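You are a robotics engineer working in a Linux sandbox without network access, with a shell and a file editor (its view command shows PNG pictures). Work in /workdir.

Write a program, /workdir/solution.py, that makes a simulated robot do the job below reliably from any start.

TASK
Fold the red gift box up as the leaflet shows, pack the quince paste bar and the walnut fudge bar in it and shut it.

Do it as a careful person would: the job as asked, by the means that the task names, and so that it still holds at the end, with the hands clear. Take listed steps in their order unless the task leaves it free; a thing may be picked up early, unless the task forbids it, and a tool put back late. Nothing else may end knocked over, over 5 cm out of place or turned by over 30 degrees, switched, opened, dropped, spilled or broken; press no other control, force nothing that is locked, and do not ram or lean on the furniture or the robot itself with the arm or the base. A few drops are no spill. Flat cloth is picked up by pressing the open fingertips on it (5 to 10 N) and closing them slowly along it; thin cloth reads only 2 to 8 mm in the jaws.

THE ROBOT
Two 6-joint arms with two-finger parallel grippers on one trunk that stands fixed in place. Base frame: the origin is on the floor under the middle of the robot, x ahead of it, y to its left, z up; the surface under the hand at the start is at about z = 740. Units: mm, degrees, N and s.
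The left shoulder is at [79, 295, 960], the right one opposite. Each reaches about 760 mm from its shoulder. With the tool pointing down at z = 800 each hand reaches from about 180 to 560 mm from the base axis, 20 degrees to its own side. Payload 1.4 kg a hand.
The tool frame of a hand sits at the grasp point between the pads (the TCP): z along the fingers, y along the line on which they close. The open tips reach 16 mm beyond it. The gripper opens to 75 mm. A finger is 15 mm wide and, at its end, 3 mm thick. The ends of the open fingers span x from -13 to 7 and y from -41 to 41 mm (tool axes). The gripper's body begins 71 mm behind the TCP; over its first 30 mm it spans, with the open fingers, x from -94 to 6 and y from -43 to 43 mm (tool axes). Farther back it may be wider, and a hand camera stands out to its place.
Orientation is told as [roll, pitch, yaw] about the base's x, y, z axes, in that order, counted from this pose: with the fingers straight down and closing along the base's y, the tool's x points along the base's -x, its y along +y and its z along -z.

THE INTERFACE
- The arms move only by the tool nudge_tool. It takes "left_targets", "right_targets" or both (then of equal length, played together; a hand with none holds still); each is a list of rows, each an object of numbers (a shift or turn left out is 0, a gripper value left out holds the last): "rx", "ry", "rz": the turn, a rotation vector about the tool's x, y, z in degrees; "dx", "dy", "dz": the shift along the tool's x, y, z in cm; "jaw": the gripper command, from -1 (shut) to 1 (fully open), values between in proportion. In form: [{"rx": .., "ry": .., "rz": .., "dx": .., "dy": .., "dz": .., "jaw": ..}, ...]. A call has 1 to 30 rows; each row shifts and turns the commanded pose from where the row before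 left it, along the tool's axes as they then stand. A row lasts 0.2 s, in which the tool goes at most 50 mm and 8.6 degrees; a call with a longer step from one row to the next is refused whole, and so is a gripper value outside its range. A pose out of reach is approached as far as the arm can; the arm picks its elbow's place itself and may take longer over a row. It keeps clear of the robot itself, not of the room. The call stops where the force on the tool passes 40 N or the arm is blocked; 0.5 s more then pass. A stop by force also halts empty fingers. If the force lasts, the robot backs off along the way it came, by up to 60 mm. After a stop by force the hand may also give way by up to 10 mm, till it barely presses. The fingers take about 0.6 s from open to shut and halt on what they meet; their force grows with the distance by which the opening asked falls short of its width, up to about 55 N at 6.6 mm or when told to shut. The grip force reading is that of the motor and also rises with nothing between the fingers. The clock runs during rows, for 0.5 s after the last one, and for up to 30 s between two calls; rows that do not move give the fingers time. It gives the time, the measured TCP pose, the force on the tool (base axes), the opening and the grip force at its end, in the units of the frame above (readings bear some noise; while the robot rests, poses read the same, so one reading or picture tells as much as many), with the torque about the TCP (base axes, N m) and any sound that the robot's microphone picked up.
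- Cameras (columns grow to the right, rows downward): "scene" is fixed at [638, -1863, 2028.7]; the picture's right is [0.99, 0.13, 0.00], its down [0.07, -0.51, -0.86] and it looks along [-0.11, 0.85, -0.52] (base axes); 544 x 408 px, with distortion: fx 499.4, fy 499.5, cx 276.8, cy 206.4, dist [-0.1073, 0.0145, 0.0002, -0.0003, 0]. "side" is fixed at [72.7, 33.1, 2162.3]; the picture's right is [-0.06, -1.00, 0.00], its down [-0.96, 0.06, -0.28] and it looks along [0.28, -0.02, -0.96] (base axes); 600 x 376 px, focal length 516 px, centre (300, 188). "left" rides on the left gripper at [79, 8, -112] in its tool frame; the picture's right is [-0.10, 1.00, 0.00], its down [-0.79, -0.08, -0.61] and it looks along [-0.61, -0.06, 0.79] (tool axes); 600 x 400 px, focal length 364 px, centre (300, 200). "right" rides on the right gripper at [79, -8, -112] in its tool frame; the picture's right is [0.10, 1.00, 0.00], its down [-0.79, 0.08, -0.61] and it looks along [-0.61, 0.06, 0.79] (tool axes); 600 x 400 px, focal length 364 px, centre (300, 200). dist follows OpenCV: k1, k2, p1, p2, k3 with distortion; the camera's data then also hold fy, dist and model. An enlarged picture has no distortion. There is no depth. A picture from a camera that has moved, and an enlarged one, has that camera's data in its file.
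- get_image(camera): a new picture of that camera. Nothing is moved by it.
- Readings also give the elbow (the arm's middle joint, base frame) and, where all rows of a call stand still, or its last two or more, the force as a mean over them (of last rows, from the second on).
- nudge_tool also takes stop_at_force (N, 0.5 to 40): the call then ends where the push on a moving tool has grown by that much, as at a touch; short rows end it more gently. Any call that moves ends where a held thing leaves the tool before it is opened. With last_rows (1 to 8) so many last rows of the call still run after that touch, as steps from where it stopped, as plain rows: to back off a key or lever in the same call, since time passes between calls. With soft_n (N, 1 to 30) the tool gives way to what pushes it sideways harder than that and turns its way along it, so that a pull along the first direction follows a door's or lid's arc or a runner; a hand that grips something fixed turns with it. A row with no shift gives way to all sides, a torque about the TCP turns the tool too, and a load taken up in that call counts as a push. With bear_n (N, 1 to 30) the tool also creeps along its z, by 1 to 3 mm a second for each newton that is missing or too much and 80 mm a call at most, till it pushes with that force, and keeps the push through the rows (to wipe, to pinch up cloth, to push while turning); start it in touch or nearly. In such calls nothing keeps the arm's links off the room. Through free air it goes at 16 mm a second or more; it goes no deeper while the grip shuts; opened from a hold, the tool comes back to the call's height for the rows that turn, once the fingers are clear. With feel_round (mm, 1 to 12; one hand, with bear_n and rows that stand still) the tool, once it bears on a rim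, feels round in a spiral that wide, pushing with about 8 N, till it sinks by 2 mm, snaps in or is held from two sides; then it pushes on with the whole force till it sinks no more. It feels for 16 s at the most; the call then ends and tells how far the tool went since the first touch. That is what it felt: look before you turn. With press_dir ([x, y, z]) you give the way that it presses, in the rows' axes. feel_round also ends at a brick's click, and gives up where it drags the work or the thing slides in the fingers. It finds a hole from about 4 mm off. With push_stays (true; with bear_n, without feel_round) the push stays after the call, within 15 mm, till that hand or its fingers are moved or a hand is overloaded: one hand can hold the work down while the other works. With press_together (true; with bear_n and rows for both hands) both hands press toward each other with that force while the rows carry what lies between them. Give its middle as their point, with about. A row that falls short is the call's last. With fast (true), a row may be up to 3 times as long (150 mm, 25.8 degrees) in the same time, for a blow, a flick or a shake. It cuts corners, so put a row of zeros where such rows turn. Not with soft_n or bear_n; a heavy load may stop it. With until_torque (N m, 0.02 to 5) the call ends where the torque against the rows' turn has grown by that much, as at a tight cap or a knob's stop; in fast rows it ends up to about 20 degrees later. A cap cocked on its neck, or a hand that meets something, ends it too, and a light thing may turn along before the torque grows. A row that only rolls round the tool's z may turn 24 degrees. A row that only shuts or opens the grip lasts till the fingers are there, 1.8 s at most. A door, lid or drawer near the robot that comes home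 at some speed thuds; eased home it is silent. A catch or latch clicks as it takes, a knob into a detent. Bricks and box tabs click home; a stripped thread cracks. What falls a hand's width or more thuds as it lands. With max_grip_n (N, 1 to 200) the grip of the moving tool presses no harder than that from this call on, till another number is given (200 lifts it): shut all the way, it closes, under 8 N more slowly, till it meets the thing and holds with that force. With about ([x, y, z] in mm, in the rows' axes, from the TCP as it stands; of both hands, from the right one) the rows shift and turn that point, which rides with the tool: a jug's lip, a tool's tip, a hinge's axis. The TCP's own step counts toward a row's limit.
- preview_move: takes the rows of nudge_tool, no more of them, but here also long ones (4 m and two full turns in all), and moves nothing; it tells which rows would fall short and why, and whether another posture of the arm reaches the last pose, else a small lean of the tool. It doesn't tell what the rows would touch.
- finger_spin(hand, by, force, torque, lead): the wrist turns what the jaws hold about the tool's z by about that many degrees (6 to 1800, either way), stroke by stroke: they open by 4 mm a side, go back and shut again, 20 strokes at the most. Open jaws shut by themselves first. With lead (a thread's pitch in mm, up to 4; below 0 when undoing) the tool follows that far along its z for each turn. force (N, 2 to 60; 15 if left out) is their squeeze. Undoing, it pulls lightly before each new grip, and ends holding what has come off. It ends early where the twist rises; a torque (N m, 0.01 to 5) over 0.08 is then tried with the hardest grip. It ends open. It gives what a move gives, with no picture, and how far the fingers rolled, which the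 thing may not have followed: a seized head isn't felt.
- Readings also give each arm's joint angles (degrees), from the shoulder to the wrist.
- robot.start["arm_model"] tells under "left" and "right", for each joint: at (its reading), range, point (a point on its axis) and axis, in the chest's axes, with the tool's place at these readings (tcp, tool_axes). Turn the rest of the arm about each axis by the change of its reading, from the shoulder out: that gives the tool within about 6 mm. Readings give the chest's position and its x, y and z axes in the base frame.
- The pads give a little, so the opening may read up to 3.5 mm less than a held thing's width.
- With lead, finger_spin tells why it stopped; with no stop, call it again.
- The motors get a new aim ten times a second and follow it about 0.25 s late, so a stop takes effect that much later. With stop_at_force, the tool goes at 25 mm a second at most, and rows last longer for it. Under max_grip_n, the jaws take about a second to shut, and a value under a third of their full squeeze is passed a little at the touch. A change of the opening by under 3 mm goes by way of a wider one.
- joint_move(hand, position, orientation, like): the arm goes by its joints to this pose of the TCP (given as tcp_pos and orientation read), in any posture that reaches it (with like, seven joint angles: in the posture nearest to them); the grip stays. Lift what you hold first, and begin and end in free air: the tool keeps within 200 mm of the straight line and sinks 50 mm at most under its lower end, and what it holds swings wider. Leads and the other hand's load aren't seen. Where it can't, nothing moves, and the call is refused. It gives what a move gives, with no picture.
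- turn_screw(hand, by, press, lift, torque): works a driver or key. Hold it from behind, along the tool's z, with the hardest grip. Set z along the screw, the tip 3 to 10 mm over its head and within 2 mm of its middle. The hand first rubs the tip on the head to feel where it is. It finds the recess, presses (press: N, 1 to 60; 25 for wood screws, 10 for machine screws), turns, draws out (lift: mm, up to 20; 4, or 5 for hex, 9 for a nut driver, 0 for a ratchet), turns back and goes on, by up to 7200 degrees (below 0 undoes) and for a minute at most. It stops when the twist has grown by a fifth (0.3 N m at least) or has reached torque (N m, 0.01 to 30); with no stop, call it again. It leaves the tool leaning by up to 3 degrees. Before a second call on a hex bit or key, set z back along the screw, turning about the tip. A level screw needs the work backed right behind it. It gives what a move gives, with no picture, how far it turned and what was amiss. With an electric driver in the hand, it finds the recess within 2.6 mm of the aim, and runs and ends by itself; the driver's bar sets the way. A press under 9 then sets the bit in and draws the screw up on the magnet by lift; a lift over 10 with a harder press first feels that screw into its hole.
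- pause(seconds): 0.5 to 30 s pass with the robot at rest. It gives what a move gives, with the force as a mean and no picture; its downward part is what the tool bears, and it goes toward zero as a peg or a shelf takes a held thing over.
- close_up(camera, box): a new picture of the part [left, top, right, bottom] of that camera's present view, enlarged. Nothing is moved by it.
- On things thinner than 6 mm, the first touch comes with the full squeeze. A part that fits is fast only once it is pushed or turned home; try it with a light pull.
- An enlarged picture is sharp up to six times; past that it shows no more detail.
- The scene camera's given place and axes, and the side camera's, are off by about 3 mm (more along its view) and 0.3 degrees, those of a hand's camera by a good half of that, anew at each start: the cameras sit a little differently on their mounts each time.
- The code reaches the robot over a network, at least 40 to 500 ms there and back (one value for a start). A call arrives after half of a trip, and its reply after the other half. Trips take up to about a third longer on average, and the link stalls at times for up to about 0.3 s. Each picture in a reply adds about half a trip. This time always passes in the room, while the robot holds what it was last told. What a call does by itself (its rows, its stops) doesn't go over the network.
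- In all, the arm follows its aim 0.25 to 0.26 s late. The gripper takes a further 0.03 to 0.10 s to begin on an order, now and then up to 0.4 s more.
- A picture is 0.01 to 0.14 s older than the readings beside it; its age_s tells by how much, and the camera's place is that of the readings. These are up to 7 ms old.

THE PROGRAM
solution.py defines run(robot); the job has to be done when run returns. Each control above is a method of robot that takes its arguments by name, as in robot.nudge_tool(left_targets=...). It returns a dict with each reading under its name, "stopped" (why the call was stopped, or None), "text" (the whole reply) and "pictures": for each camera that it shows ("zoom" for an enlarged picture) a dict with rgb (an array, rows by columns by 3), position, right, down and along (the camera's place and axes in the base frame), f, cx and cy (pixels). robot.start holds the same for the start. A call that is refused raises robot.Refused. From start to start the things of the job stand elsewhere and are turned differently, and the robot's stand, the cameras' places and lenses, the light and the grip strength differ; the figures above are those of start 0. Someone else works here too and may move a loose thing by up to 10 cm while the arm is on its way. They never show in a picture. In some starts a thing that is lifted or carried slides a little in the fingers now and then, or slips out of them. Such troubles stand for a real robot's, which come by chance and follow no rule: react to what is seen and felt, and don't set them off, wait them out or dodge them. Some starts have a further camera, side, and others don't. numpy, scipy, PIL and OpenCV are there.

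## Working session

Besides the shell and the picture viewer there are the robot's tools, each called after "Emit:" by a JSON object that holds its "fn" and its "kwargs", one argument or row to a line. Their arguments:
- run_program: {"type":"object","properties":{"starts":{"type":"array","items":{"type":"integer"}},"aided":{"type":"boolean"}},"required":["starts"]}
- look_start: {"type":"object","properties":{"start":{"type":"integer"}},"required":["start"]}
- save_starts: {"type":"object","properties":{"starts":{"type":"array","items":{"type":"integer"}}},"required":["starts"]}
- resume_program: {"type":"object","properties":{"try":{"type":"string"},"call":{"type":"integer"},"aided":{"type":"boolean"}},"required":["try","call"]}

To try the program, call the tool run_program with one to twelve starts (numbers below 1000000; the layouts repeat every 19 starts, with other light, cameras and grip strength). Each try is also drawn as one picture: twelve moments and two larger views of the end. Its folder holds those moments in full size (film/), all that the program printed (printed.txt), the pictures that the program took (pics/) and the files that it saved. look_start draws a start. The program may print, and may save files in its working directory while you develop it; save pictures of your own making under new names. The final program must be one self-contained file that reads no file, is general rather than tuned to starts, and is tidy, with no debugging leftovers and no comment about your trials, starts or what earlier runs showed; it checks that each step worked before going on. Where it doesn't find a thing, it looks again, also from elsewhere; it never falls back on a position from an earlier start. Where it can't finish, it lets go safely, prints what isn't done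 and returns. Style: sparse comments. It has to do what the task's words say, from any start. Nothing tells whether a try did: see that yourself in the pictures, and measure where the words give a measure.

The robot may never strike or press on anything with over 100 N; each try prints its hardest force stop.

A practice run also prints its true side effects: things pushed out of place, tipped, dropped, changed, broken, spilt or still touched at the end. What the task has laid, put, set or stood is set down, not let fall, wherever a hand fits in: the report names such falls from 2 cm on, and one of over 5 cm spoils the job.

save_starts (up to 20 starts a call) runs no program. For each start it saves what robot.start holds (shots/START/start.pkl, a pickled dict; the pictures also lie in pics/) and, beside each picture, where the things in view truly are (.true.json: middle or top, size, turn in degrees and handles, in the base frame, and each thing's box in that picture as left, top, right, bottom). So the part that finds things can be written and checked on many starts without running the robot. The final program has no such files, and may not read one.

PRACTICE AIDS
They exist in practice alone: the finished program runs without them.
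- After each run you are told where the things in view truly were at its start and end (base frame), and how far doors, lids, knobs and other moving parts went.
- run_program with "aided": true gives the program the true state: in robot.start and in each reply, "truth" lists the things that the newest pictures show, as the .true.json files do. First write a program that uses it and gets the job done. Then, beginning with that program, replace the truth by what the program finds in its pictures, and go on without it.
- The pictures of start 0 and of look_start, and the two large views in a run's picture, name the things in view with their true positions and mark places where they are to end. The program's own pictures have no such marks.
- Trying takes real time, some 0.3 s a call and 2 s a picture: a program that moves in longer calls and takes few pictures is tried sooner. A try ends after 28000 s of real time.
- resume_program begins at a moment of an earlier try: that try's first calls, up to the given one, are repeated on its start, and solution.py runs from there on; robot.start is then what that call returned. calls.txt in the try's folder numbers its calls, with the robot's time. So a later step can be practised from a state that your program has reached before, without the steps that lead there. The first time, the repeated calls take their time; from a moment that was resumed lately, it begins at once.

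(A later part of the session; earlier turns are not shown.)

```bash
cd /workdir; cat dev/arm.py
```

```text
PLAY = np.radians([0.2, 0.0, 0.0, 0.12, 0.18, 0.18])
LAG = vec(0.1, 0.1, 0.1, 0.6, 0.6, 0.6)
STIFF = vec(80, 80, 80, 40, 10, 10) * 1000
TIP = vec(0, 0, 16)
UP = vec(0, 0, 1)
MIDDLE = vec(400, 0, TABLE)
HAND = np.array([(x, y, -82, 12) for x in (-83, -44, -5) for y in (-32, 0, 32)]
                + [(-44.5, 0, z, 31) for z in (-105, -135, -170)]
                + [(79, 0, -112, 20), (40, 0, -118, 9), (5, 0, -124, 9)], float)


class Failed(Exception):
    pass


class Step:
    """A pose of a hand, told by a working point on it (`tip`, tool axes), and the force to exert there."""

    def __init__(self, at, R, push=(0, 0, 0), jaw=None, tip=TIP, speed=None):
        self.at, self.R, self.push, self.jaw, self.tip, self.speed = at, R, vec(*push), jaw, vec(*tip), speed
        self.p = at - R @ self.tip

    def but(self, shift=(0, 0, 0), **changes):
        same = dict(at=self.at + shift, R=self.R, push=self.push, jaw=self.jaw, tip=self.tip, speed=self.speed)
        return Step(**{**same, **changes})


def hand(camera, pitch=0.0, roll=0.0):
    """Fingers down with the camera at that azimuth; the body then leans to the tool's y (roll) and x (pitch)."""
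    return turn((0, 0, 1), camera - 180) @ DOWN @ turn((1, 0, 0), roll) @ turn((0, 1, 0), -pitch)


class Frame:
    """Axes that lie in the box's plane. They may be mirrored, so that one routine serves both sides."""

    def __init__(self, box, first=(1, 0), second=(0, 1), origin=(0, 0)):
        self.R, self.t = box.R @ np.c_[(*first, 0), (*second, 0), UP], box.at(*origin)
        self.flip = vec(1, round(np.linalg.det(self.R)), 1)

    def moved(self, origin, axis=(0, 0, 1), angle=0.0):
        new = copy(self)
        new.R, new.t = self.R @ turn(axis, angle), self.at(*origin)
        return new

    def at(self, *xyz):
        return self.R @ vec(*xyz) + self.t

    def local(self, p):
        return (p - self.t) @ self.R

    def __call__(self, at, R, push=(0, 0, 0), jaw=None, tip=TIP, speed=None):
        return Step(self.at(*at), self.R @ R * self.flip, self.R @ vec(*push), jaw, self.flip * tip, speed)

    def under(self, x, radius, angle, R, inward=0.0, normal=0.0, **more):
        """A step on the outside of a panel that is raised by `angle` about the first axis."""
        c, s = np.cos(np.radians(angle)), np.sin(np.radians(angle))
        out, n = vec(0, -c, s), vec(0, s, c)
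        return self(vec(x, 0, CARD / 2) + radius * out - CARD / 2 * n, R, normal * n - inward * out, **more)


class Arm:
    """One arm: its calibration, and the command that leads it through the joints' friction."""

    def __init__(self, name, start):
        self.name = name
        self.chain = Chain(start['arm_model'][name], vec(*start['chest position']))
        self.cal = np.zeros(18)
        self.band = np.radians([0.25, 1.15, 1.1, 1.2, 0.9, 0.8])
        self.jaw = 1.0
        self.read(start)
        self.sent = p, R = self.chain.fk(self.q)[:2]
        self.rest_at(self.q)
        view = View(start['pictures'][name])
        self.mount = R.T @ (view.p - p), R.T @ view.R

    def rest_at(self, q):
        self.aim, self.want, self.side, self.trim = q, q, np.zeros(6), np.zeros(6)
        self.push, self.tip = np.zeros(3), TIP

    def read(self, reply):
        n = self.name
        q = np.radians(np.array(reply[n + '_joint angles'])[REAL])
        self.q = self.chain.ik(vec(*reply[n + '_tcp_pos']), from_rpy(reply[n + '_orientation']), q, False)[0]
        self.force = vec(*reply[n + '_wrist_force'])
        self.width = reply[n + '_width']

    def true(self, q, side=0.0, cal=None):
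        cal = self.cal if cal is None else cal
        p, R = self.chain.fk(q + np.radians(cal[:6]) - PLAY * side)[:2]
        E = expm(np.radians(cal[9:12]))
        return E @ (p - MIDDLE) + MIDDLE + cal[6:9], E @ R

    def pose(self):
        return self.true(self.q, self.side)

    def point(self):
        p, R = self.pose()
        return p + R @ self.tip

    def step(self):
        """Where the arm is meant to be now."""
        p, R = self.true(self.aim)
        return Step(p + R @ self.tip, R, self.push, self.jaw, self.tip)

    def jacobian(self):
        _, R, J, _ = self.chain.fk(self.aim)
        return np.vstack([J[:3] + np.cross(J[3:].T, R @ self.tip).T, J[3:]])

    def camera(self, q, side=0.0, cal=None):
        cal = self.cal if cal is None else cal
        p, R = self.true(q, side, cal)
        return p + R @ (self.mount[0] + cal[12:15]), R @ self.mount[1] @ expm(np.radians(cal[15:]))

    def aimed(self, eye, at, roll=0.0):
        """The tool pose that puts the camera at `eye`, looking at `at`."""
        z = unit(at - eye)
        x = unit(np.cross(vec(0, 0, 1), z))
        R = np.c_[x, np.cross(z, x), z] @ turn((0, 0, 1), roll) @ self.mount[1].T
        return eye - R @ self.mount[0], R

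    def joints(self, p, R, near):
        E, off = expm(np.radians(self.cal[9:12])), np.radians(self.cal[:6])
        q = self.chain.ik(E.T @ (p - MIDDLE - self.cal[6:9]) + MIDDLE, E.T @ R, near + off, False)
        return q[0] - off, q[1]

    def solve(self, p, R):
        """Joints for a true pose, elbow up, whatever the present posture."""
        q = self.joints(p, R, np.radians([25, 30, 95, 45, 90, 0]))[0]
        q[5] = (q[5] + np.pi) % (2 * np.pi) - np.pi
        return self.joints(p, R, q)

    def distance(self, p):
        return np.linalg.norm((p - self.chain.points[0])[:2])

    def easy(self, p):
        """The orientation with a straight wrist at p, leaning outward only as far as the reach demands."""
        x, y, _ = self.chain.points[0] - p
        return hand(np.degrees(np.arctan2(y, x)), np.clip((self.distance(p) - 450) * 0.27, 0, 35))

    def balls(self, q):
        """Spheres (x, y, z, radius) round the hand without its fingertips, its camera and the forearm."""
        p, R = self.true(q)
        points = self.chain.fk(q)[3]
        points = points + (p + R @ vec(-44.5, 0, -131) - points[5])
        out = [np.c_[p + HAND[:, :3] @ R.T, HAND[:, 3]], np.r_[points[4], 42], np.r_[points[3], 42]]
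        out += [np.r_[points[3] + (points[2] - points[3]) * s, 40] for s in (0.2, 0.4, 0.6, 0.8, 1)]
        return np.vstack(out)

    def room(self, q):
        return np.degrees(np.minimum(q - self.chain.lo, self.chain.hi - q).min())

    def check(self, q, miss, goal):
        balls = self.balls(q)
        to_trunk = np.hypot(np.maximum(balls[:, 0] - 180, 0), np.maximum(np.abs(balls[:, 2] - 865) - 40, 0)) - balls[:, 3]
        if miss > 1 or self.room(q) < 0 or (balls[:, 2] - balls[:, 3]).min() < TABLE or to_trunk.min() < 0:
            raise Failed('the %s hand cannot reach %s' % (self.name, goal.at.round()) + dbg(self, q, miss))

    def comfort(self, steps):
        """The least room, in degrees, that the joints keep to their limits at these steps."""
        return min(self.room(q) - 10 * miss for step in steps for q, miss in [self.solve(step.p, step.R)])

    def command(self, q):
        """The next command, which takes the joints to q and bends their springs for the wanted push."""
        lead, self.aim = LAG * (q - self.aim), q
        want = q + self.trim
        self.side, self.want = np.clip(self.side + (want - self.want) / np.radians(0.25), -1, 1), want
        bend = self.jacobian()[:3].T @ self.push / STIFF
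        qc = np.clip(want + bend + (self.band + PLAY) * self.side + lead, self.chain.lo + 0.01, self.chain.hi - 0.01)
        return *self.chain.fk(qc)[:2], self.jaw

    def row(self, p, R, jaw):
        p0, R0 = self.sent
        d, w = R0.T @ (p - p0), logm(R0.T @ R)
        k = min(1, 48 / max(np.linalg.norm(d), 1e-9), 0.147 / max(np.linalg.norm(w), 1e-9))
        self.sent = p0 + R0 @ d * k, R0 @ expm(w * k)
        values = np.r_[d * k / 10, np.degrees(w * k), jaw]
        return dict(zip(('dx', 'dy', 'dz', 'rx', 'ry', 'rz', 'jaw'), map(float, values)))


class Rig:
    def __init__(self, robot):
        self.robot = robot
        self.left, self.right = Arm('left', robot.start), Arm('right', robot.start)
        self.arms = self.left, self.right
        self.last = robot.start

    def take(self, reply):
        self.last = reply
        for arm in self.arms:
            arm.read(reply)
        return reply

    def jump(self, arm, p, R):
        q = arm.joints(p, R, arm.q)[0]
        p, R = arm.chain.fk(q)[:2]
        self.take(self.robot.joint_move(hand=arm.name, position=p.tolist(), orientation=to_rpy(R).tolist()))
        arm.sent = p, R
        arm.rest_at(q)

    def play(self, commands, **options):
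        """Sends the commands. Card that gives way in the jaws stops a call, which is then taken up again."""
        self.heard = ''
        while count := min(30, len(next(iter(commands.values())))):
            rows = {arm.name + '_targets': [arm.row(*c) for c in track[:count]] for arm, track in commands.items()}
            reply = self.take(self.robot.nudge_tool(**rows, **options))
            self.heard += ' '.join(re.findall('heard:.*', reply['text']))
            why = reply['stopped'] or ''
            if 'left the tool' in why:
                done = int(re.search(r'row (\d+)', why)[1])
                left = len(next(iter(commands.values()))) - done
                commands = {arm: (commands[arm][done - 1:] if arm in commands else [(*arm.sent, arm.jaw)] * (left + 1))
                            for arm in self.arms}
                commands = {arm: track[:1] + track for arm, track in commands.items()}
                for arm in self.arms:
                    arm.sent = arm.chain.fk(arm.q)[:2]
            elif why or 'out of reach' in reply['text']:
                self.stand(bool(why))
                raise Failed(why or re.search('.*out of reach.*', reply['text'])[0])
            else:
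                commands = {arm: track[count:] for arm, track in commands.items()}

    def stand(self, stopped):
        for arm in self.arms:
            arm.sent = arm.chain.fk(arm.q)[:2]
            arm.rest_at(arm.q)

    def move(self, paths, speed=120.0, rest=1, trimmed=False, **options):
        """Leads each arm through its list of steps; the lists are played together."""
        now, tracks = {arm: (arm.step(), arm.aim) for arm in paths}, {arm: [] for arm in paths}
        for goals in zip(*paths.values()):
            n, legs = 1, []
            for arm, goal in zip(paths, goals):
                here, pace = now[arm][0], goal.speed or speed
                start, twist = here.p + here.R @ goal.tip, logm(here.R.T @ goal.R)
                goal = goal.but(jaw=here.jaw) if goal.jaw is None else goal
                legs.append((arm, here, goal, start, twist))
                n = max(n, np.linalg.norm(goal.at - start) / (0.2 * pace), np.linalg.norm(goal.push - here.push) / 5,
                        np.degrees(np.linalg.norm(twist)) / min(6.5, 0.15 * pace), 1.5 * abs(goal.jaw - here.jaw))
            n = int(np.ceil(n - 0.05))
            for arm, here, goal, start, twist in legs:
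                q = now[arm][1]
                for s in np.arange(1, n + 1) / n:
                    R = here.R @ expm(twist * s)
                    q, miss = arm.joints(start + (goal.at - start) * s - R @ goal.tip, R, q)
                    arm.check(q, miss, goal)
                    jaw = here.jaw + (goal.jaw - here.jaw) * (s - 1 / n)
                    tracks[arm].append((q, here.push + (goal.push - here.push) * s, jaw, goal.tip))
                now[arm] = goal, q
        rows = {arm: [] for arm in paths}
        for arm, track in tracks.items():
            last, q = now[arm]
            for q, arm.push, arm.jaw, arm.tip in track + [(q, last.push, last.jaw, last.tip)] * rest:
                arm.trim = arm.trim * (1 if trimmed else 0.7)
                rows[arm].append(arm.command(q))
        self.play(rows, **options)

    def settle(self, arms, within=1.0, tries=2, loose=None, gain=0.9):
        """Trims the commands until the working points are where they are meant to be, except along `loose`."""
        for _ in range(tries):
            rows = {}
            for arm in arms:
                goal = arm.step()
                e, w = goal.at - arm.point(), logm(goal.R @ arm.pose()[1].T)
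                if loose is not None:
                    e = e - loose * (e @ loose)
                if np.linalg.norm(e) > within or np.linalg.norm(w) > 0.025 * within:
                    arm.trim = arm.trim + gain * np.linalg.solve(arm.jacobian(), np.r_[e, w])
                    rows[arm] = [arm.command(arm.aim) for _ in range(2)]
            if not rows:
                break
            self.play(rows)

    def swing(self, goals, speed=250.0, rest=1):
        """Takes the arms through free air to these steps, straight in the joints' space."""
        ends = {arm: arm.solve(goal.p, goal.R) for arm, goal in goals.items()}
        n = 1
        for arm, (q, miss) in ends.items():
            arm.check(q, miss, goals[arm])
            poses = [arm.true(arm.aim + (q - arm.aim) * s) for s in np.linspace(0, 1, 11)]
            for a, b in zip(poses, poses[1:]):
                n = max(n, 10 * np.linalg.norm(b[0] - a[0]) / (0.18 * speed), 10 * np.degrees(np.linalg.norm(logm(a[1].T @ b[1]))) / 7.5)
            arm.push, arm.trim, arm.tip = np.zeros(3), np.zeros(6), goals[arm].tip
            if goals[arm].jaw is not None:
                arm.jaw = goals[arm].jaw
        steps = np.linspace(0, 1, int(np.ceil(n)) + 1)[1:].tolist() + [1] * rest
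        self.play({arm: [arm.command(q0 + (q - q0) * s) for q0 in [arm.aim] for s in steps] for arm, (q, _) in ends.items()})

    def look(self, arm):
        view = View(self.robot.get_image(camera=arm.name)['pictures'][arm.name])
        R = view.R @ arm.mount[1].T
        view.arm, view.side = arm, arm.side.copy()
        view.q = arm.chain.ik(view.p - R @ arm.mount[0], R, arm.q, False)[0]
        view.p, view.R = arm.camera(view.q, view.side)
        return view


CAL_SPREAD = vec(3, 3, 3, 4, 3, 3, 12, 12, 12, 1, 1, 1, 1.7, 1.7, 1.7, 0.2, 0.2, 0.2)


def sight(view, box):
    """The camera's pose in the flat blank's frame, from the blank's outline; None if it isn't seen well."""
    box, shifts, close = fit_box([view], box, dict(x=40, y=40, yaw=10), (25, 5), (40, 30, 20, 12, 8, 5, 3, 3))
    if sum(close.values()) >= 110:
        return box.local(view.p + shifts[0, :3]), box.R.T @ expm(np.radians(shifts[0, 3:])) @ view.R


def calibrate(sights, box, spread=(30, 30, 3)):
    """Fits both arms' errors and the blank's place to the sights. Returns the blank and each sight's miss."""
    arms = list(dict.fromkeys(view.arm for view, _ in sights))

    def unpack(x):
        return (box.but(**{n: box[n] + d * s for n, d, s in zip(('x', 'y', 'yaw'), x, spread)}),
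                dict(zip(arms, x[3:].reshape(-1, 18) * CAL_SPREAD)))

    def errors(x):
        model, cals = unpack(x)
        out = []
        for view, (p, R) in sights:
            p1, R1 = view.arm.camera(view.q, view.side, cals[view.arm])
            p2, R2 = model.at(*p), model.R @ R
            out.append(np.r_[p1 - p2 + (R1 - R2)[:, 2] * 160, np.degrees(logm(R1 @ R2.T)) * 4])
        return np.r_[np.ravel(out), 0.7 * x]

    fit = least_squares(errors, np.zeros(3 + 18 * len(arms)))
    box, cals = unpack(fit.x)
    for arm in arms:
        arm.cal = cals[arm]
    return box, np.linalg.norm(fit.fun[:6 * len(sights)].reshape(-1, 6), axis=1)


SURVEY = [(65, 90, 35, 380), (15, 75, -70, 290), (50, 112, 70, 290), (55, 66, -60, 290), (15, 103, 0, 270), (52, 66, 45, 290)]


def survey_joints(arm, at, wrist, distance):
    """Joints with the given wrist angles that put `at` in the middle of the picture, the hand well off the table."""
    def miss(q):
        p, R = arm.camera(np.r_[q, np.radians(wrist)])
        return p + R[:, 2] * distance - at
    while True:
        q = np.r_[least_squares(miss, np.radians([25, 20, 100])).x, np.radians(wrist)]
        if arm.true(q)[0][2] > TABLE + 85 or distance > 500:
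            return q
        distance += 10
```

```bash
cd /workdir; cat dev/job.py dev/job2.py
```

```text
PAD = vec(7, -37.5, 16.5)
TOE = vec(7, 3, 16.5)




class Job:
    def __init__(self, robot):
        self.rig = Rig(robot)
        self.left, self.right = self.arms = self.rig.arms

    def slide(self, pair, end):
        """Cages the flat blank between two fingertips and slides it."""
        box, paths = self.box, {}
        for arm, nook, other in zip(self.arms, pair, pair[::-1]):
            inward = unit(vec(*other, 0) - vec(*nook, 0))

            def peg(box, gap, w, push, **more):
                p = box.at(*(vec(*nook, w) - inward * gap))
                return Step(p, arm.easy(p), push, jaw=-1, **more)
            way = [slid(box, end, s) for s in np.linspace(0, 1, 2 + int(remaining(box, end) / 40))]
            along = unit(end.at(*nook) - box.at(*nook) + 1e-6)
            paths[arm] = ([peg(box, 2, 70, (0, 0, 0))],
                          [peg(box, 2, 12, (0, 0, 0)), peg(box, 2, -3, -2 * UP, speed=35)],
                          [peg(b, -8, -3, 1.5 * along - 2 * UP) for b in way],
                          [peg(end, 0, 8, (0, 0, 0), speed=50), peg(end, 10, 80, (0, 0, 0))])
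        self.rig.swing({arm: paths[arm][0][0] for arm in self.arms})
        for stage, speed in ((1, 120), (2, 60), (3, 150)):
            self.rig.move({arm: paths[arm][stage] for arm in self.arms}, speed)
            self.note('slide', *self.arms)

    def hold(self, arm, step, force=18):
        """Presses the closed fingers on the card."""
        self.rig.move({arm: [step.but(12 * UP, jaw=-1), step.but(speed=35), step.but(-3 * UP, push=-force * UP)]}, 100)

    def unhold(self, arm, height=60):
        step = arm.step()
        self.rig.move({arm: [step.but(4 * UP, push=(0, 0, 0)), step.but(-step.R[:, 2] * height, push=(0, 0, 0))]}, 120)

    def catch_edge(self, arm, F, x, radius, pitch):
        """Gets a finger under the far edge of a row of flat panels.

        The first stroke drags the edge up by friction, which leaves a gap that the second one finds."""
        def at(inward, height, roll, push=(0, 0, 0), speed=None):
            return F((x, inward - radius, height), hand(180, pitch, -roll), push, 1, PAD, speed)
        top = 18 + radius / 3
        for _ in range(4):
            self.rig.move({arm: [at(-10, 14, 8), at(-10, 0, 8, speed=35), at(-10, -3, 8, (0, 0, -3)),
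                                 at(2, -3, 8, (0, 4, -3), 20), at(3, -4, 8, (0, 7, -12)), at(3, -3, 10, (0, 8, -3)),
                                 at(4, 0.33 * top, 8, (0, 8, 0), 60), at(10, 0.72 * top, 8, (0, 8, 0), 70),
                                 at(19, top, 8, (0, 6, 0), 70)]}, 100, rest=5)
            self.note('scoop up', arm)
            self.rig.move({arm: [at(8, 0.8 * top, 8), at(-14, 0.6 * top, 8, speed=50), at(-16, 14, 50)]}, 100)
            self.note('scoop', arm)
            self.rig.move({arm: [at(-14, 0, 50, (0, 0, -1), 35), at(8, 0, 50, (0, 1, -1), 30), at(24, 5, 55, (0, 1, 0), 30)]}, 100)
            self.note('deep', arm)
            if F.local(arm.point())[1] + radius > 13:
                return
            self.rig.move({arm: [at(-12, 10, 50), at(-12, 20, 8)]}, 100)
        raise Failed('an edge of the blank could not be lifted')

    def wall_frames(self):
        return (Frame(self.box, (self.side, 0), (0, s), (0, v)) for s, v in ((1, 0), (1, -54.1), (-1, 54.1)))

    def push_wall(self, arm, holder, F, pitch, way):
        """Bends a wall far over with the closed fingers and keeps it there till the crease has set."""
        def bend(radius, angle, roll, normal=0, inward=0):
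            return F.under(-20, radius, angle, hand(180, pitch, -roll), inward, normal, jaw=-1, tip=TOE)
        self.rig.move({arm: [bend(*point) for point in way] + [bend(54, 100, 45, 6), bend(55, 120, 44, 6.5), bend(55, 138, 44, 7, 1)]}, 70)
        self.note('pushed', arm)
        held = holder.step()
        self.rig.move({arm: [bend(55, 153, 44, 18, 3)], holder: [held.but(push=-10 * UP)]}, 25)
        self.note('pushed', arm)
        self.rig.take(self.robot.pause(seconds=6))
        self.note('held', arm)
        self.rig.move({arm: [bend(55, 140, 44, 6, 1)], holder: [held]}, 40)
        self.rig.move({arm: [bend(54, 120, 44, 3), bend(54, 100, 45, 1), bend(54, 76, 45).but(speed=20), bend(120, 45, 40)]}, 60)

    def raise_back(self):
        lid_arm, front_arm = self.arms[::self.side]
        base, _, back = self.wall_frames()
        whole = Frame(self.box, (self.side, 0), (0, -1), (0, -54.1))
        on_front, on_base = (base((-30, v, CARD), hand(180, 5, roll), jaw=-1, tip=TOE) for v, roll in ((-72, -35), (-15, -54)))
        pitch = max((5, 15, 25), key=lambda p: lid_arm.comfort(
            [back.under(-30, r, a, hand(180, p, -roll)) for r, a, roll in ((240, 0, 8), (255, 35, 48), (213, 95, 15))]) - 0.3 * p)
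        print('pitch', pitch)
        self.rig.swing({front_arm: on_front.but(70 * UP), lid_arm: back((-30, -240, 60), hand(180, pitch, -8), jaw=1, tip=PAD)})
        self.hold(front_arm, on_front, 20)
        self.note('hold', front_arm)
        self.catch_edge(lid_arm, back, -30, 229.4, pitch)

        def curl(radius, angle, roll, inward=0, normal=0, jaw=1, pitch=pitch, F=back):
            return F.under(-30, radius, angle, hand(180, pitch, -roll), inward, normal, jaw=jaw, tip=(7, -18.75 * (jaw + 1), 16.5))
        self.rig.move({lid_arm: [curl(226, 6, 30, 5), curl(223, 13, 44, 4), curl(212, 22, 52, 3)]}, 80)
        self.rig.move({lid_arm: [curl(318, 28, 52, 0, 1, F=whole), curl(316, 48, 48, 0, 1.5, F=whole)]}, 120, rest=15)
        self.note('whole', lid_arm)
        self.rig.move({lid_arm: [curl(316, 30, 52, F=whole), curl(210, 22, 52)]}, 150)
        self.note('whole down', lid_arm)
        self.rig.move({front_arm: [on_front.but(2 * UP), on_front.but(12 * UP, speed=15), on_front.but(35 * UP), on_base.but(35 * UP)]}, 100)
        self.expect(front=16)
        self.note('free', front_arm)
        self.hold(front_arm, on_base, 20)
        self.note('hold', front_arm)
        self.rig.move({lid_arm: [curl(210, 35, 52, 0, 1), curl(212, 50, 48, 0, 1.5), curl(213, 65, 38, 0, 2), curl(213, 80, 25, 0, 2),
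                                 curl(213, 100, 12, 0, 2)]}, 120, rest=8)
        self.note('curl top', lid_arm)
        self.rig.move({lid_arm: [curl(213, 80, 25), curl(213, 65, 37), curl(213, 50, 45), curl(218, 36, 48), curl(260, 30, 48),
                                 curl(240, 15, 52, jaw=-1), curl(120, 13, 63, pitch=10, jaw=-1)]}, 150)
        self.expect(back=42)
        self.note('curl off', lid_arm)
        self.mark('curl')
        self.finish_back()

    def finish_back(self):
        lid_arm, front_arm = self.arms[::self.side]
        base, _, back = self.wall_frames()
        self.push_wall(lid_arm, front_arm, back, 10, [(54, 28, 65), (53, 50, 62, 1), (53, 75, 52, 4)])
        self.expect(back=87)
        self.unhold(front_arm, 110)
        self.note('back off', lid_arm)
        self.mark('back')

    def raise_front(self):
        lid_arm, front_arm = self.arms[::self.side]
        base, front, _ = self.wall_frames()
        press, upright = (base((-35, 25, CARD), hand(180, 28, roll), jaw=-1, tip=(7, 0, 16.5)) for roll in (-12, 3))
        self.rig.swing({front_arm: front.under(-20, 130, 20, hand(180, 5, -45), jaw=-1, tip=TOE)})
        self.park(lid_arm)
        self.rig.swing({lid_arm: base((-60, 0, 270), hand(180, 40, 0))})
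        self.rig.move({lid_arm: [press.but(-100 * press.R[:, 2])]}, 200)
        self.hold(lid_arm, press, 18)
        self.rig.move({lid_arm: [lid_arm.step().but(R=upright.R)]})
        self.note('hold', lid_arm)
        self.push_wall(front_arm, lid_arm, front, 5, [(85, 4, 52), (54, 5, 52), (52, 25, 50, 2), (52, 48, 48, 5), (53, 75, 47, 6)])
        self.expect(front=87)
        self.rig.move({lid_arm: [lid_arm.step().but(R=press.R)]})
        self.unhold(lid_arm, 110)
        self.note('front off', front_arm)
        self.mark('walls')

    def park(self, *arms):
        self.rig.swing({arm: Step(vec(330, arm.chain.points[0][1], 1000), hand(180, 35)) for arm in arms})

    def turn_box(self, goal):
        side = self.side
        lid_arm, front_arm = self.arms[::side]

        def grip(box, height=48, pitch=15, jaw=None, **more):
            return Frame(box, (side, 0))((-45, -57, height), hand(180, pitch, 0), jaw=jaw, **more)
        self.park(front_arm)
        self.see()
        self.rig.move({lid_arm: [grip(self.box, 110, jaw=0.5), grip(self.box, speed=80)]}, 200)
        self.note('around', lid_arm)
        self.rig.move({lid_arm: [grip(self.box, jaw=-1)]}, rest=3)
        self.note('gripped', lid_arm)
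        box = self.box
        self.box = slid(box, goal, 1)
        self.rig.move({lid_arm: [grip(slid(box, goal, s), 50) for s in np.linspace(0, 1, 7)] + [grip(goal)]}, 100)
        self.note('turned', lid_arm)
        self.rig.move({lid_arm: [grip(goal, jaw=0.3), grip(goal, 130)]}, 150)
        self.note('let go', lid_arm)
        self.mark('A')

    def side_frame(self, side):
        """The frame on a side wall's crease, its second axis inward; the arm on that side and the other one."""
        return Frame(self.box, (0, 1), (-side, 0), (side * 88.3, 0)), *self.arms[::-side]

    def pin(self, side):
        """Holds the base down with the other arm, for the work on this side."""
        W, arm, other = self.side_frame(side)
        press = W((-10, 123, CARD), hand(180, 22, 12), jaw=-1, tip=(7, 0, 16.5))
        self.rig.swing({arm: W((-30, -70, 170), hand(180, 25, -35), jaw=-1), other: press.but(-170 * press.R[:, 2] + 20 * UP)})
        self.rig.move({other: [press.but(-60 * press.R[:, 2])]}, 200)
        self.hold(other, press, 16)
        self.note('pin', other)

    def unpin(self, side):
        self.unhold(self.side_frame(side)[2], 170)

    def fold_ears(self, side):
        W, arm, _ = self.side_frame(side)
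        for ear, s in (('bear', 1), ('fear', -1)):
            name = ear + ('R' if side > 0 else 'L')

            def on(angle, force=0.0, speed=None):
                pitch = np.clip(angle * 0.35, 0, 42) if s > 0 else np.clip(14 + angle / 3, 0, 14)
                E, t = self.box.but(**{name: angle}).panels()[name]
                p = E @ vec(side * 123, s * 72, -5) + t
                p[2] = TABLE + 18 + max(angle, 0) / 25
                return Step(p, W((0, 0, 0), hand(180, pitch, -48)).R, force * E[:, 2], -1, speed=speed)

            def back(step, by):
                return step.but(W.R @ vec(0, -0.75, 0.65) * by)
            first = on(min(self.box[name], 0))
            first = first.but(W.R @ vec(s * (25 if s > 0 else 38), 0, 0))
            self.rig.move({arm: [back(first, 80), first, on(0, 1.5, 60), on(25, 2.5), on(50, 3.5), on(75, 4), on(100, 4), on(125, 4), on(148 + 5 * s, 4)]}, 100)
            self.note(name, arm)
            self.rig.take(self.robot.pause(seconds=5))
            self.note(name, arm)
            self.rig.move({arm: [on(115, 1.5), on(88, 0, 30), on(68, 0, 40), back(on(60), 90)]}, 120)
            self.expect(**{name: 88})
            self.note(name + ' off', arm)

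    def raise_side(self, side):
        W, arm, _ = self.side_frame(side)
        n = 'R' if side > 0 else 'L'
        self.rig.move({arm: [W((-5, -146, 60), hand(180, 25, -8), jaw=1, tip=PAD)]}, 200)
        self.catch_edge(arm, W, -5, 135.4, 25)

        def curl(radius, angle, roll, inward=0, normal=0, jaw=1, pitch=25):
            return W.under(-5, radius, angle, hand(180, pitch, -roll), inward, normal, jaw=jaw, tip=(7, -18.75 * (jaw + 1), 16.5))
        self.rig.move({arm: [curl(112, 15, 56, 1, 1), curl(113, 30, 55, 0, 2), curl(113, 45, 52, 0, 2.5)]}, 80)
        self.note('side 45', arm)
        self.rig.move({arm: [curl(114, 65, 48, 0, 2.5, 0.2), curl(114, 90, 40, 0, 2.5, -0.2)]}, 100, rest=15)
        self.note('side 90', arm)
        self.rig.move({arm: [curl(114, 65, 48, 0, 0, -0.2), curl(114, 45, 52, 0, 0, -0.2), curl(165, 35, 52, 0, 0, -0.2),
                             curl(200, 50, 40, 0, 0, -0.2)]}, 120)
        self.expect(**{'outer' + n: 48, 'top' + n: 3})
        self.note('side off', arm)

    def roll_side(self, side):
        W, arm, other = self.side_frame(side)
        n = 'R' if side > 0 else 'L'

        def curl(radius, angle, roll, normal=0):
            return W.under(-5, radius, angle, hand(180, 25, -roll), 0, normal, jaw=-1, tip=TOE)

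        def over(angle, roll, width, force, radius=46):
            c, s = np.cos(np.radians(angle)), np.sin(np.radians(angle))
            at = vec(-5, 3.3, 67) + radius * vec(0, s, c) + (1.3 + angle / 55) * vec(0, -c, s)
            return W(at, hand(180, 30, -roll), force * vec(0, c, -s), width / 37.5 - 1, (7, width / 2 + (3 if angle < 90 else 0), 16.5))

        def pinch(width, down=0, height=22):
            return W((-5, 3.3, height), hand(180, 30, 0), (0, 0, -down), width / 37.5 - 1, (7, 0, 16.5))
        self.rig.move({arm: [curl(190, 35, 52), curl(160, 30, 55), curl(112, 35, 55), curl(112, 60, 50, 1), curl(112, 88, 40, 2.5)]}, 120)
        self.note('roll 0', arm)
        self.rig.move({arm: [over(0, 36, 75, 2.5), over(20, 32, 75, 4.5), over(45, 24, 75, 5), over(70, 15, 75, 5), over(95, 5, 75, 5),
                             over(115, 0, 75, 5)]}, 45)
        self.note('roll 115', arm)
        self.rig.move({arm: [over(125, 0, 64, 5), over(140, 0, 50, 5)]}, 25)
        self.note('roll 140', arm)
        held = other.step()
        self.rig.move({arm: [over(160, 0, 28, 4)], other: [held.but(push=-6 * UP)]}, 25)
        self.note('roll 160', arm)
        self.rig.move({arm: [pinch(28, 0, 26), pinch(0, 0, 26)]}, 40, rest=4, max_grip_n=30)
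        self.note('home', arm)
        self.rig.move({arm: [pinch(14, 0, 28)]}, rest=2)
        self.note('w14', arm)
        self.rig.move({arm: [pinch(0, 0, 28)]}, rest=7, max_grip_n=5)
        self.note('pinched', arm)
        self.rig.move({arm: [pinch(0, 10, 26), pinch(0, 19, 24)]}, 40, rest=3)
        self.note('down', arm)
        self.rig.move({arm: [pinch(0, 0, 24), pinch(26, 0, 24)]}, rest=3)
        self.note('open', arm)
        self.rig.move({arm: [pinch(48, 0, 26), W((-50, 3.3, 150), hand(180, 30, 0), tip=(7, 0, 16.5))], other: [held, held]}, max_grip_n=200)
        self.expect(**{'outer' + n: 90, 'top' + n: 90, 'inner' + n: 90, 'fear' + n: 90, 'bear' + n: 90, 'front': 88, 'back': 88})
        self.note('rolled', arm)

    def square_up(self, side):
        W, arm, _ = self.side_frame(side)
        n = 'R' if side > 0 else 'L'

        def behind(angle, out=0, speed=None):
            c, s = np.cos(np.radians(angle)), np.sin(np.radians(angle))
            return W((65 + 115 * c - 0.4 * out, -24 - out, 115 * s + out * 0.6), hand(180, 25, -58), jaw=-1, tip=(7, 0, 16.5), speed=speed)

        def before(v, up=0, speed=None):
            return W((v, 25 - up * 0.6, 55 + up), hand(180, 10, -30), jaw=-1, tip=(-14, 0, 8), speed=speed)
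        self.rig.move({arm: [behind(52, 60), behind(52), behind(96)]}, 150)
        self.note('back up', arm)
        self.rig.move({arm: [behind(72, speed=30), behind(72, 70), before(-60, 130), before(-95, 40), before(-95), before(-50, speed=60)]}, 150)
        self.note('front up', arm)
        self.rig.move({arm: [before(-75, speed=20), before(-80, 60), W((-30, -70, 170), hand(180, 25, -35))]}, 150)
        self.note('squared', arm)

    def fold_wing(self, side):
        W, arm, _ = self.side_frame(side)
        name = 'wing' + ('R' if side > 0 else 'L')
        E, t = self.box.panels()['lid']
        F = W.moved(W.local(E @ vec(side * 76.6, 186, CARD / 2) + t))

        def around(angle, width, force=0.0, radius=43, speed=None):
            c, s = np.cos(np.radians(angle)), np.sin(np.radians(angle))
            R = hand(102 - angle / 26, -45, min(0, (angle - 120) / 8))
            return F(vec(1.3 * c - radius * s, -1.3 * s - radius * c, 0), R, force * vec(-c, s, 0), width / 37.5 - 1,
                     (7, -width / 2 - (3 if angle < 90 else 0), 16.5), speed)
        self.rig.swing({arm: around(0, 0, radius=100).but(F.R @ vec(-40, 0, 40))})
        self.rig.move({arm: [around(-12, 0, radius=90), around(-22, 0, radius=50)]}, 120)
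        self.note('behind', arm)
        for step in ((-8, 40, 1), (8, 75, 2.5), (30, 75, 3.5), (55, 75, 3.5), (80, 75, 3.5), (100, 75, 3.5), (120, 66, 3.5), (140, 44, 2), (155, 22, 0)):
            self.rig.move({arm: [around(*step)]}, 50)
            self.note('wing %d' % step[0], arm)
        self.rig.take(self.robot.pause(seconds=5))
        self.note('held', arm)
        self.rig.move({arm: [around(150, 50), around(125, 72), around(95, 75), around(60, 75, radius=70, speed=80)]}, 40)
        self.rig.move({arm: [around(60, 0, radius=130)]})
        self.expect(**{name: 91})
        self.note('wing off', arm)
```

```bash
cd /workdir; cat dev/exp.py dev/e24.py dev/e23.py dev/log.py; cat dev/boxm.py dev/kin.py
```

```text
np.set_printoptions(precision=1,suppress=True,linewidth=170)
SHORT={'front wall':'front','back wall':'back','lid':'lid','tuck flap':'tuck'}
for _s,_n in (('left','L'),('right','R')):
    for _a,_b in (('front ear','fear'),('back ear','bear'),('lid wing','wing'),('outer wall','outer'),('wall top','top'),('inner wall','inner')): SHORT[_s+' '+_a]=_b+_n
def truth(r):
    out={}
    for t in r.get('truth',[]):
        if t['name']=='red gift box': out['box']=(t['centre'],t['yaw'],t['tilt'])
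        elif 'now' in t: out[SHORT[t['name'][13:]]]=t['now']
        elif 'bar' in t['name']: out[t['name'].split()[0]]=(t['centre'],t['yaw'])
    return out
def run(robot):
    robot=Logged(robot)
    try: go(robot)
    finally: robot.save()
DRY=False
def dbg(a,q,m): b=a.balls(q); return f' miss {m:.0f} q {np.degrees(q).round()} low {(b[:,2]-b[:,3]).min()-TABLE:.0f}'
class X(Job):
    """experiment helper: works in the true box frame"""
    def __init__(s,robot):
        s.robot=robot; s.T={}; s.extra={}
        if STATE:
            import base64,zlib
            d=_pk.loads(zlib.decompress(base64.b64decode(STATE))); now=robot.start
            for c in d['start']['pictures'].values(): c['rgb']=np.zeros((8,8,3),'u1')
            robot.start=d['start']; s.rig=Rig(robot); s.T=d['T']; robot.n=d['n']; s.extra=d.get('extra',{})
            for a in s.rig.arms:
                a.rest_at(d[a.name]['aim']); a.__dict__.update(d[a.name])
        else: s.rig=Rig(robot)
        s.L,s.R=s.left,s.right=s.arms=s.rig.arms; s.__dict__.update(s.extra)
        s.upd(robot.start); s.box=s.real; globals()['JOB']=s
        take=s.rig.take
        def tk(r): s.upd(r); return take(r)
        s.rig.take=tk
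    def mark(s,name):
        s.extra={k:getattr(s,k) for k in ('side','near','far') if hasattr(s,k)}
        st={k:v for k,v in s.robot.start.items() if k not in('truth','pictures','text')}
        st['pictures']={c:{k:v for k,v in p.items() if k!='rgb'} for c,p in s.robot.start['pictures'].items()}
        d=dict(start=st,T=s.T,n=s.robot.n,extra=s.extra,**{a.name:{k:getattr(a,k) for k in('cal','side','jaw','aim','sent','q','want','trim','push','tip')} for a in s.rig.arms})
        _pk.dump(d,open(f'mark_{name}.pkl','wb')); print('MARK',name,s.robot.n)
    def home(s):
        for a,k in ((s.L,1),(s.R,-1)): s.rig.jump(a,vec(330,k*300,930),DOWN)
    def survey(s):
        s.home(); box=s.box; S=[]
        for a,k in ((s.L,1),(s.R,-1)):
            for *w,d in SURVEY:
                q=survey_joints(a,box.at(0,20),w,d); P=a.true(q)
                s.rig.swing({a:Step(*P,tip=(0,0,0))},rest=3)
                if DRY: continue
                v=s.rig.look(a); t=sight(v,box)
                if t: S.append((v,t))
                else: print('no sight',a.name,w)
            s.rig.swing({a:Step(vec(330,k*300,930),DOWN)})
        if not DRY:
            b,m=calibrate(S,box,(.3,.3,.3)); print('cal',b.state,m,[a.cal.round(2).tolist() for a in s.rig.arms])
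    def upd(s,r):
        t=truth(r); s.T.update(t)
        if t: s.live=set(t)
    def note(s,tag,*arms):
        for a in arms: s.st(a,tag)
    def expect(s,**k): s.box=s.box.but(**k)
    def see(s,*a,**k):
        if not DRY: s.box=s.real
    @property
    def real(s):
        c,y,_=s.T['box']; return Box(c[0],c[1],y,**{k:v for k,v in s.T.items() if k in PANELS})
    def F(s,side=1): return Frame(s.box,(side,0))
    def mv(s,a,steps,speed=120,tag=None,**k):
        s.rig.move({a:steps},speed,**k)
        if tag is not None: s.st(a,tag)
    def go(s,a,step,**k): s.rig.swing({a:step},**k)
    def st(s,a,tag=''):
        b=s.real; tip=b.local(a.point()); g=a.step(); w=np.degrees(logm(g.R@a.pose()[1].T))@b.R
        snd=[l for l in s.rig.last.get('text','').split('\n') if 'sound' in l or 'click' in l or 'heard' in l]
        i=lambda v:'(%d %d %d)'%tuple(np.round(v))
        print(tag,a.name[0],s.robot.n,'tip',i(tip),'err',i(b.local(g.at)-tip),'rot',i(w),'F',i(a.force@b.R),'w%.1f g%d'%(a.width,s.rig.last.get(a.name+'_grip_force',0)),'|',s.state(),*snd)
    def state(s):
        return ' '.join(f'{k}={v:.{int(abs(v)<3)}f}' for k,v in s.T.items() if k not in('quince','walnut','box') and abs(v)>0.45 and k in getattr(s,'live',s.T))+' box %d,%d,%d %d %d'%(*s.T['box'][0],*s.T['box'][1:])
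    def look(s,c=(0,0,20),w=220,cam='side'):
        c0=s.robot.start['pictures'][cam]; d=s.box.at(*c)-c0['position']; z=d@c0['along']
        x=c0['cx']+c0['f']*(d@c0['right'])/z; y=c0['cy']+c0['f']*(d@c0['down'])/z; w=w*c0['f']/z
        W,H=(600,376) if cam=='side' else (544,408)
        s.upd(s.robot.close_up(camera=cam,box=[max(0,int(x-w)),max(0,int(y-.66*w)),min(W,int(x+w)),min(H,int(y+.66*w))])); print('   look',s.state())
    def pause(s,t,a,tag=''):
        s.rig.take(s.robot.pause(seconds=t)); s.st(a,f'{tag} +{t}s')
def go(robot):
    x=X(robot)
    x.look((100,30,60),w=90)
    W,arm,other=x.side_frame(1); st=other.step(); x.rig.move({other:[st.but(R=W((0,0,0),hand(180,23,12)).R,push=-16*UP)]})
    x.roll_side(1); x.mark('rollR'); x.look((90,40,90),w=110); x.see()
    x.fold_wing(1); x.mark('wingR'); x.look(w=200)
def go(robot):
    x=X(robot); W,arm,_=x.side_frame(-1)
    def pinch(width, down=0, height=22, roll=0):
        return W((-5, 3.3, height), hand(180, 30, roll), (0, 0, -down), width / 37.5 - 1, (7, 0, 16.5))
    def do(tag,*steps,rest=3,**k):
        x.rig.move({arm:list(steps)},40,rest=rest,**k); x.note(tag,arm)
    do('w14',pinch(14),max_grip_n=200)
    do('w14 up',pinch(14,0,30))
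    do('g5',pinch(0,0,30),rest=8,max_grip_n=5)
    do('d8',pinch(0,8,28))
    do('d16',pinch(0,16,26))
    do('d24',pinch(0,24,24))
    do('d0',pinch(0,0,24))
    do('open',pinch(26,0,24),max_grip_n=200)
    x.mark('tried')
import pickle as _pk, time as _time
class Logged:
    """dev only: records every call and reply"""
    def __init__(s, robot):
        s._r=robot; s.start=robot.start; s.Refused=robot.Refused; s.log=[('start',{},robot.start)]; s.t0=_time.time(); s.n=0
    def __getattr__(s,name):
        f=getattr(s._r,name)
        def g(**k):
            s.n+=1
            r=f(**k); s.log.append((name,k,r)); return r
        return g
    def save(s):
        _pk.dump(s.log,open('log.pkl','wb')); print('real time',round(_time.time()-s.t0,1),'calls',s.n)


# The blank, in its own frame: u to the right, v towards the lid, w up from the table.
TABLE = 740.0
CARD = 2.6


def mirrored(half):
    return half + [(-u, v) for u, v in half[::-1]]


def blank_panels():
    """name: (parent, point on the crease, direction of the crease, outline)"""
    ear = [(84.9, 57.2), (131.6, 57.4), (135.3, 61.2), (135.3, 101.5), (110.3, 115.5), (84.9, 117.3)]
    wing = [(76.6, 122.5), (87.6, 124), (99.3, 129.5), (111, 138.8), (122.6, 151.8), (133.6, 167.1),
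            (133.6, 198.1), (76.6, 217.9)]
    panels = {
        'base': (None, (0, 0), (1, 0), mirrored([(88.3, -54.1), (88.3, 54.1)])),
        'front': ('base', (0, -54.1), (-1, 0), mirrored(
            [(4, -109), (9.3, -112.8), (11, -119.2), (86, -119.2), (86, -54.1)])),
        'back': ('base', (0, 54.1), (1, 0), mirrored([(86, 54.1), (86, 120)])),
        'lid': ('back', (0, 118.8), (1, 0), mirrored([(77.8, 118.8), (77.8, 225.1)])),
        'tuck': ('lid', (0, 223.9), (1, 0), mirrored(
            [(72.8, 223.9), (72.8, 261), (71.1, 269.6), (66.2, 276.9), (58.9, 281.8), (50.3, 283.5)])),
    }
    for s, n in ((1, 'R'), (-1, 'L')):
        for name, parent, at, outline in (
                ('fear', 'front', 84.9, [(u, -v) for u, v in ear[::-1]]),
                ('bear', 'back', 84.9, ear),
                ('wing', 'lid', 76.6, wing),
                ('outer', 'base', 88.3, [(88.3, -54.3), (99, -55.5), (154.6, -55.5), (154.6, 55.5), (99, 55.5), (88.3, 54.3)]),
                ('top', 'outer' + n, 153.4, [(153.4, -51.5), (160, -51.5), (160, 51.5), (153.4, 51.5)]),
                ('inner', 'top' + n, 160.0, [(160, -51.5), (223.7, -48.3), (223.7, 48.3), (160, 51.5)])):
            panels[name + n] = (parent, (s * at, 0), (0, -s), [(s * u, v) for u, v in outline[::s]])
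    return panels


PANELS = blank_panels()


def panel_poses(folds):
    """Turn and shift of each panel from the flat blank, for fold angles in degrees."""
    poses = {}
    for name, (parent, at, axis, _) in PANELS.items():
        R, t = poses[parent] if parent else (np.eye(3), np.zeros(3))
        angle = folds.get(name, 0)
        if angle:
            c, E = vec(*at, CARD / 2), turn((*axis, 0), angle)
            R, t = R @ E, t + R @ (c - E @ c)
        poses[name] = R, t
    return poses


def edge_samples(outline, step=4.0):
    points, along = [], []
    for a, b in zip(outline, outline[1:] + outline[:1]):
        a, b = vec(*a, 0), vec(*b, 0)
        n = int(round(np.linalg.norm(b - a) / step))
        for i in range(n):
            points.append(a + (b - a) * (i + 0.5) / n)
            along.append(unit(b - a))
    return np.array(points), np.array(along)


EDGES = {name: edge_samples(p[3]) for name, p in PANELS.items()}
CORNERS = {name: np.array([(u, v, w) for u, v in p[3] for w in (0, CARD)]) for name, p in PANELS.items()}
import re
from copy import copy

import numpy as np
import cv2
from scipy.ndimage import map_coordinates
from scipy.optimize import least_squares
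from scipy.spatial.transform import Rotation

DOWN = np.diag([-1.0, 1.0, -1.0])
REAL = [0, 1, 3, 4, 5, 6]


def vec(*a):
    return np.array(a, float)


def unit(v):
    v = np.asarray(v, float)
    return v / np.linalg.norm(v)


def expm(w):
    return cv2.Rodrigues(np.asarray(w, float))[0]


def logm(R):
    return Rotation.from_matrix(R).as_rotvec()


def turn(axis, deg):
    return expm(unit(axis) * np.radians(deg))


def from_rpy(rpy):
    return Rotation.from_euler('xyz', rpy, degrees=True).as_matrix() @ DOWN


def to_rpy(R):
    return Rotation.from_matrix(R @ DOWN).as_euler('xyz', degrees=True)


class Chain:
    """Kinematics of one arm in the base frame; joint angles in radians."""

    def __init__(self, model, chest):
        self.q0 = np.radians(np.array(model['at'])[REAL])
        self.lo, self.hi = np.radians(np.array(model['range'])[REAL]).T
        self.points = np.array(model['point'])[REAL] + chest
        self.axes = [unit(a) for a in np.array(model['axis'])[REAL]]
        self.tcp = np.array(model['tcp']) + chest
        self.tool = Rotation.from_matrix(np.array(model['tool_axes']).T).as_matrix()

    def fk(self, q):
        R, t = np.eye(3), np.zeros(3)
        axes, points = [], []
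        for a, c, d in zip(self.axes, self.points, q - self.q0):
            axes.append(R @ a)
            points.append(R @ c + t)
            E = expm(a * d)
            R, t = R @ E, t + R @ (c - E @ c)
        p = R @ self.tcp + t
        axes, points = np.array(axes), np.array(points)
        J = np.hstack([np.cross(axes, p - points), axes]).T
        return p, R @ self.tool, J, points

    def ik(self, p, R, q, clip=True):
        q = np.array(q, float)
        w = vec(1, 1, 1, 200, 200, 200)
        for _ in range(40):
            p1, R1, J, _ = self.fk(q)
            e = np.r_[p - p1, logm(R @ R1.T)] * w
            if np.linalg.norm(e) < 0.01:
                break
            J = J * w[:, None]
            dq = np.linalg.solve(J.T @ J + 25 * np.eye(6), J.T @ e)
            q += dq * min(1, 0.5 / np.abs(dq).max())
            if clip:
                q = np.clip(q, self.lo, self.hi)
        return q, np.linalg.norm(e)
```

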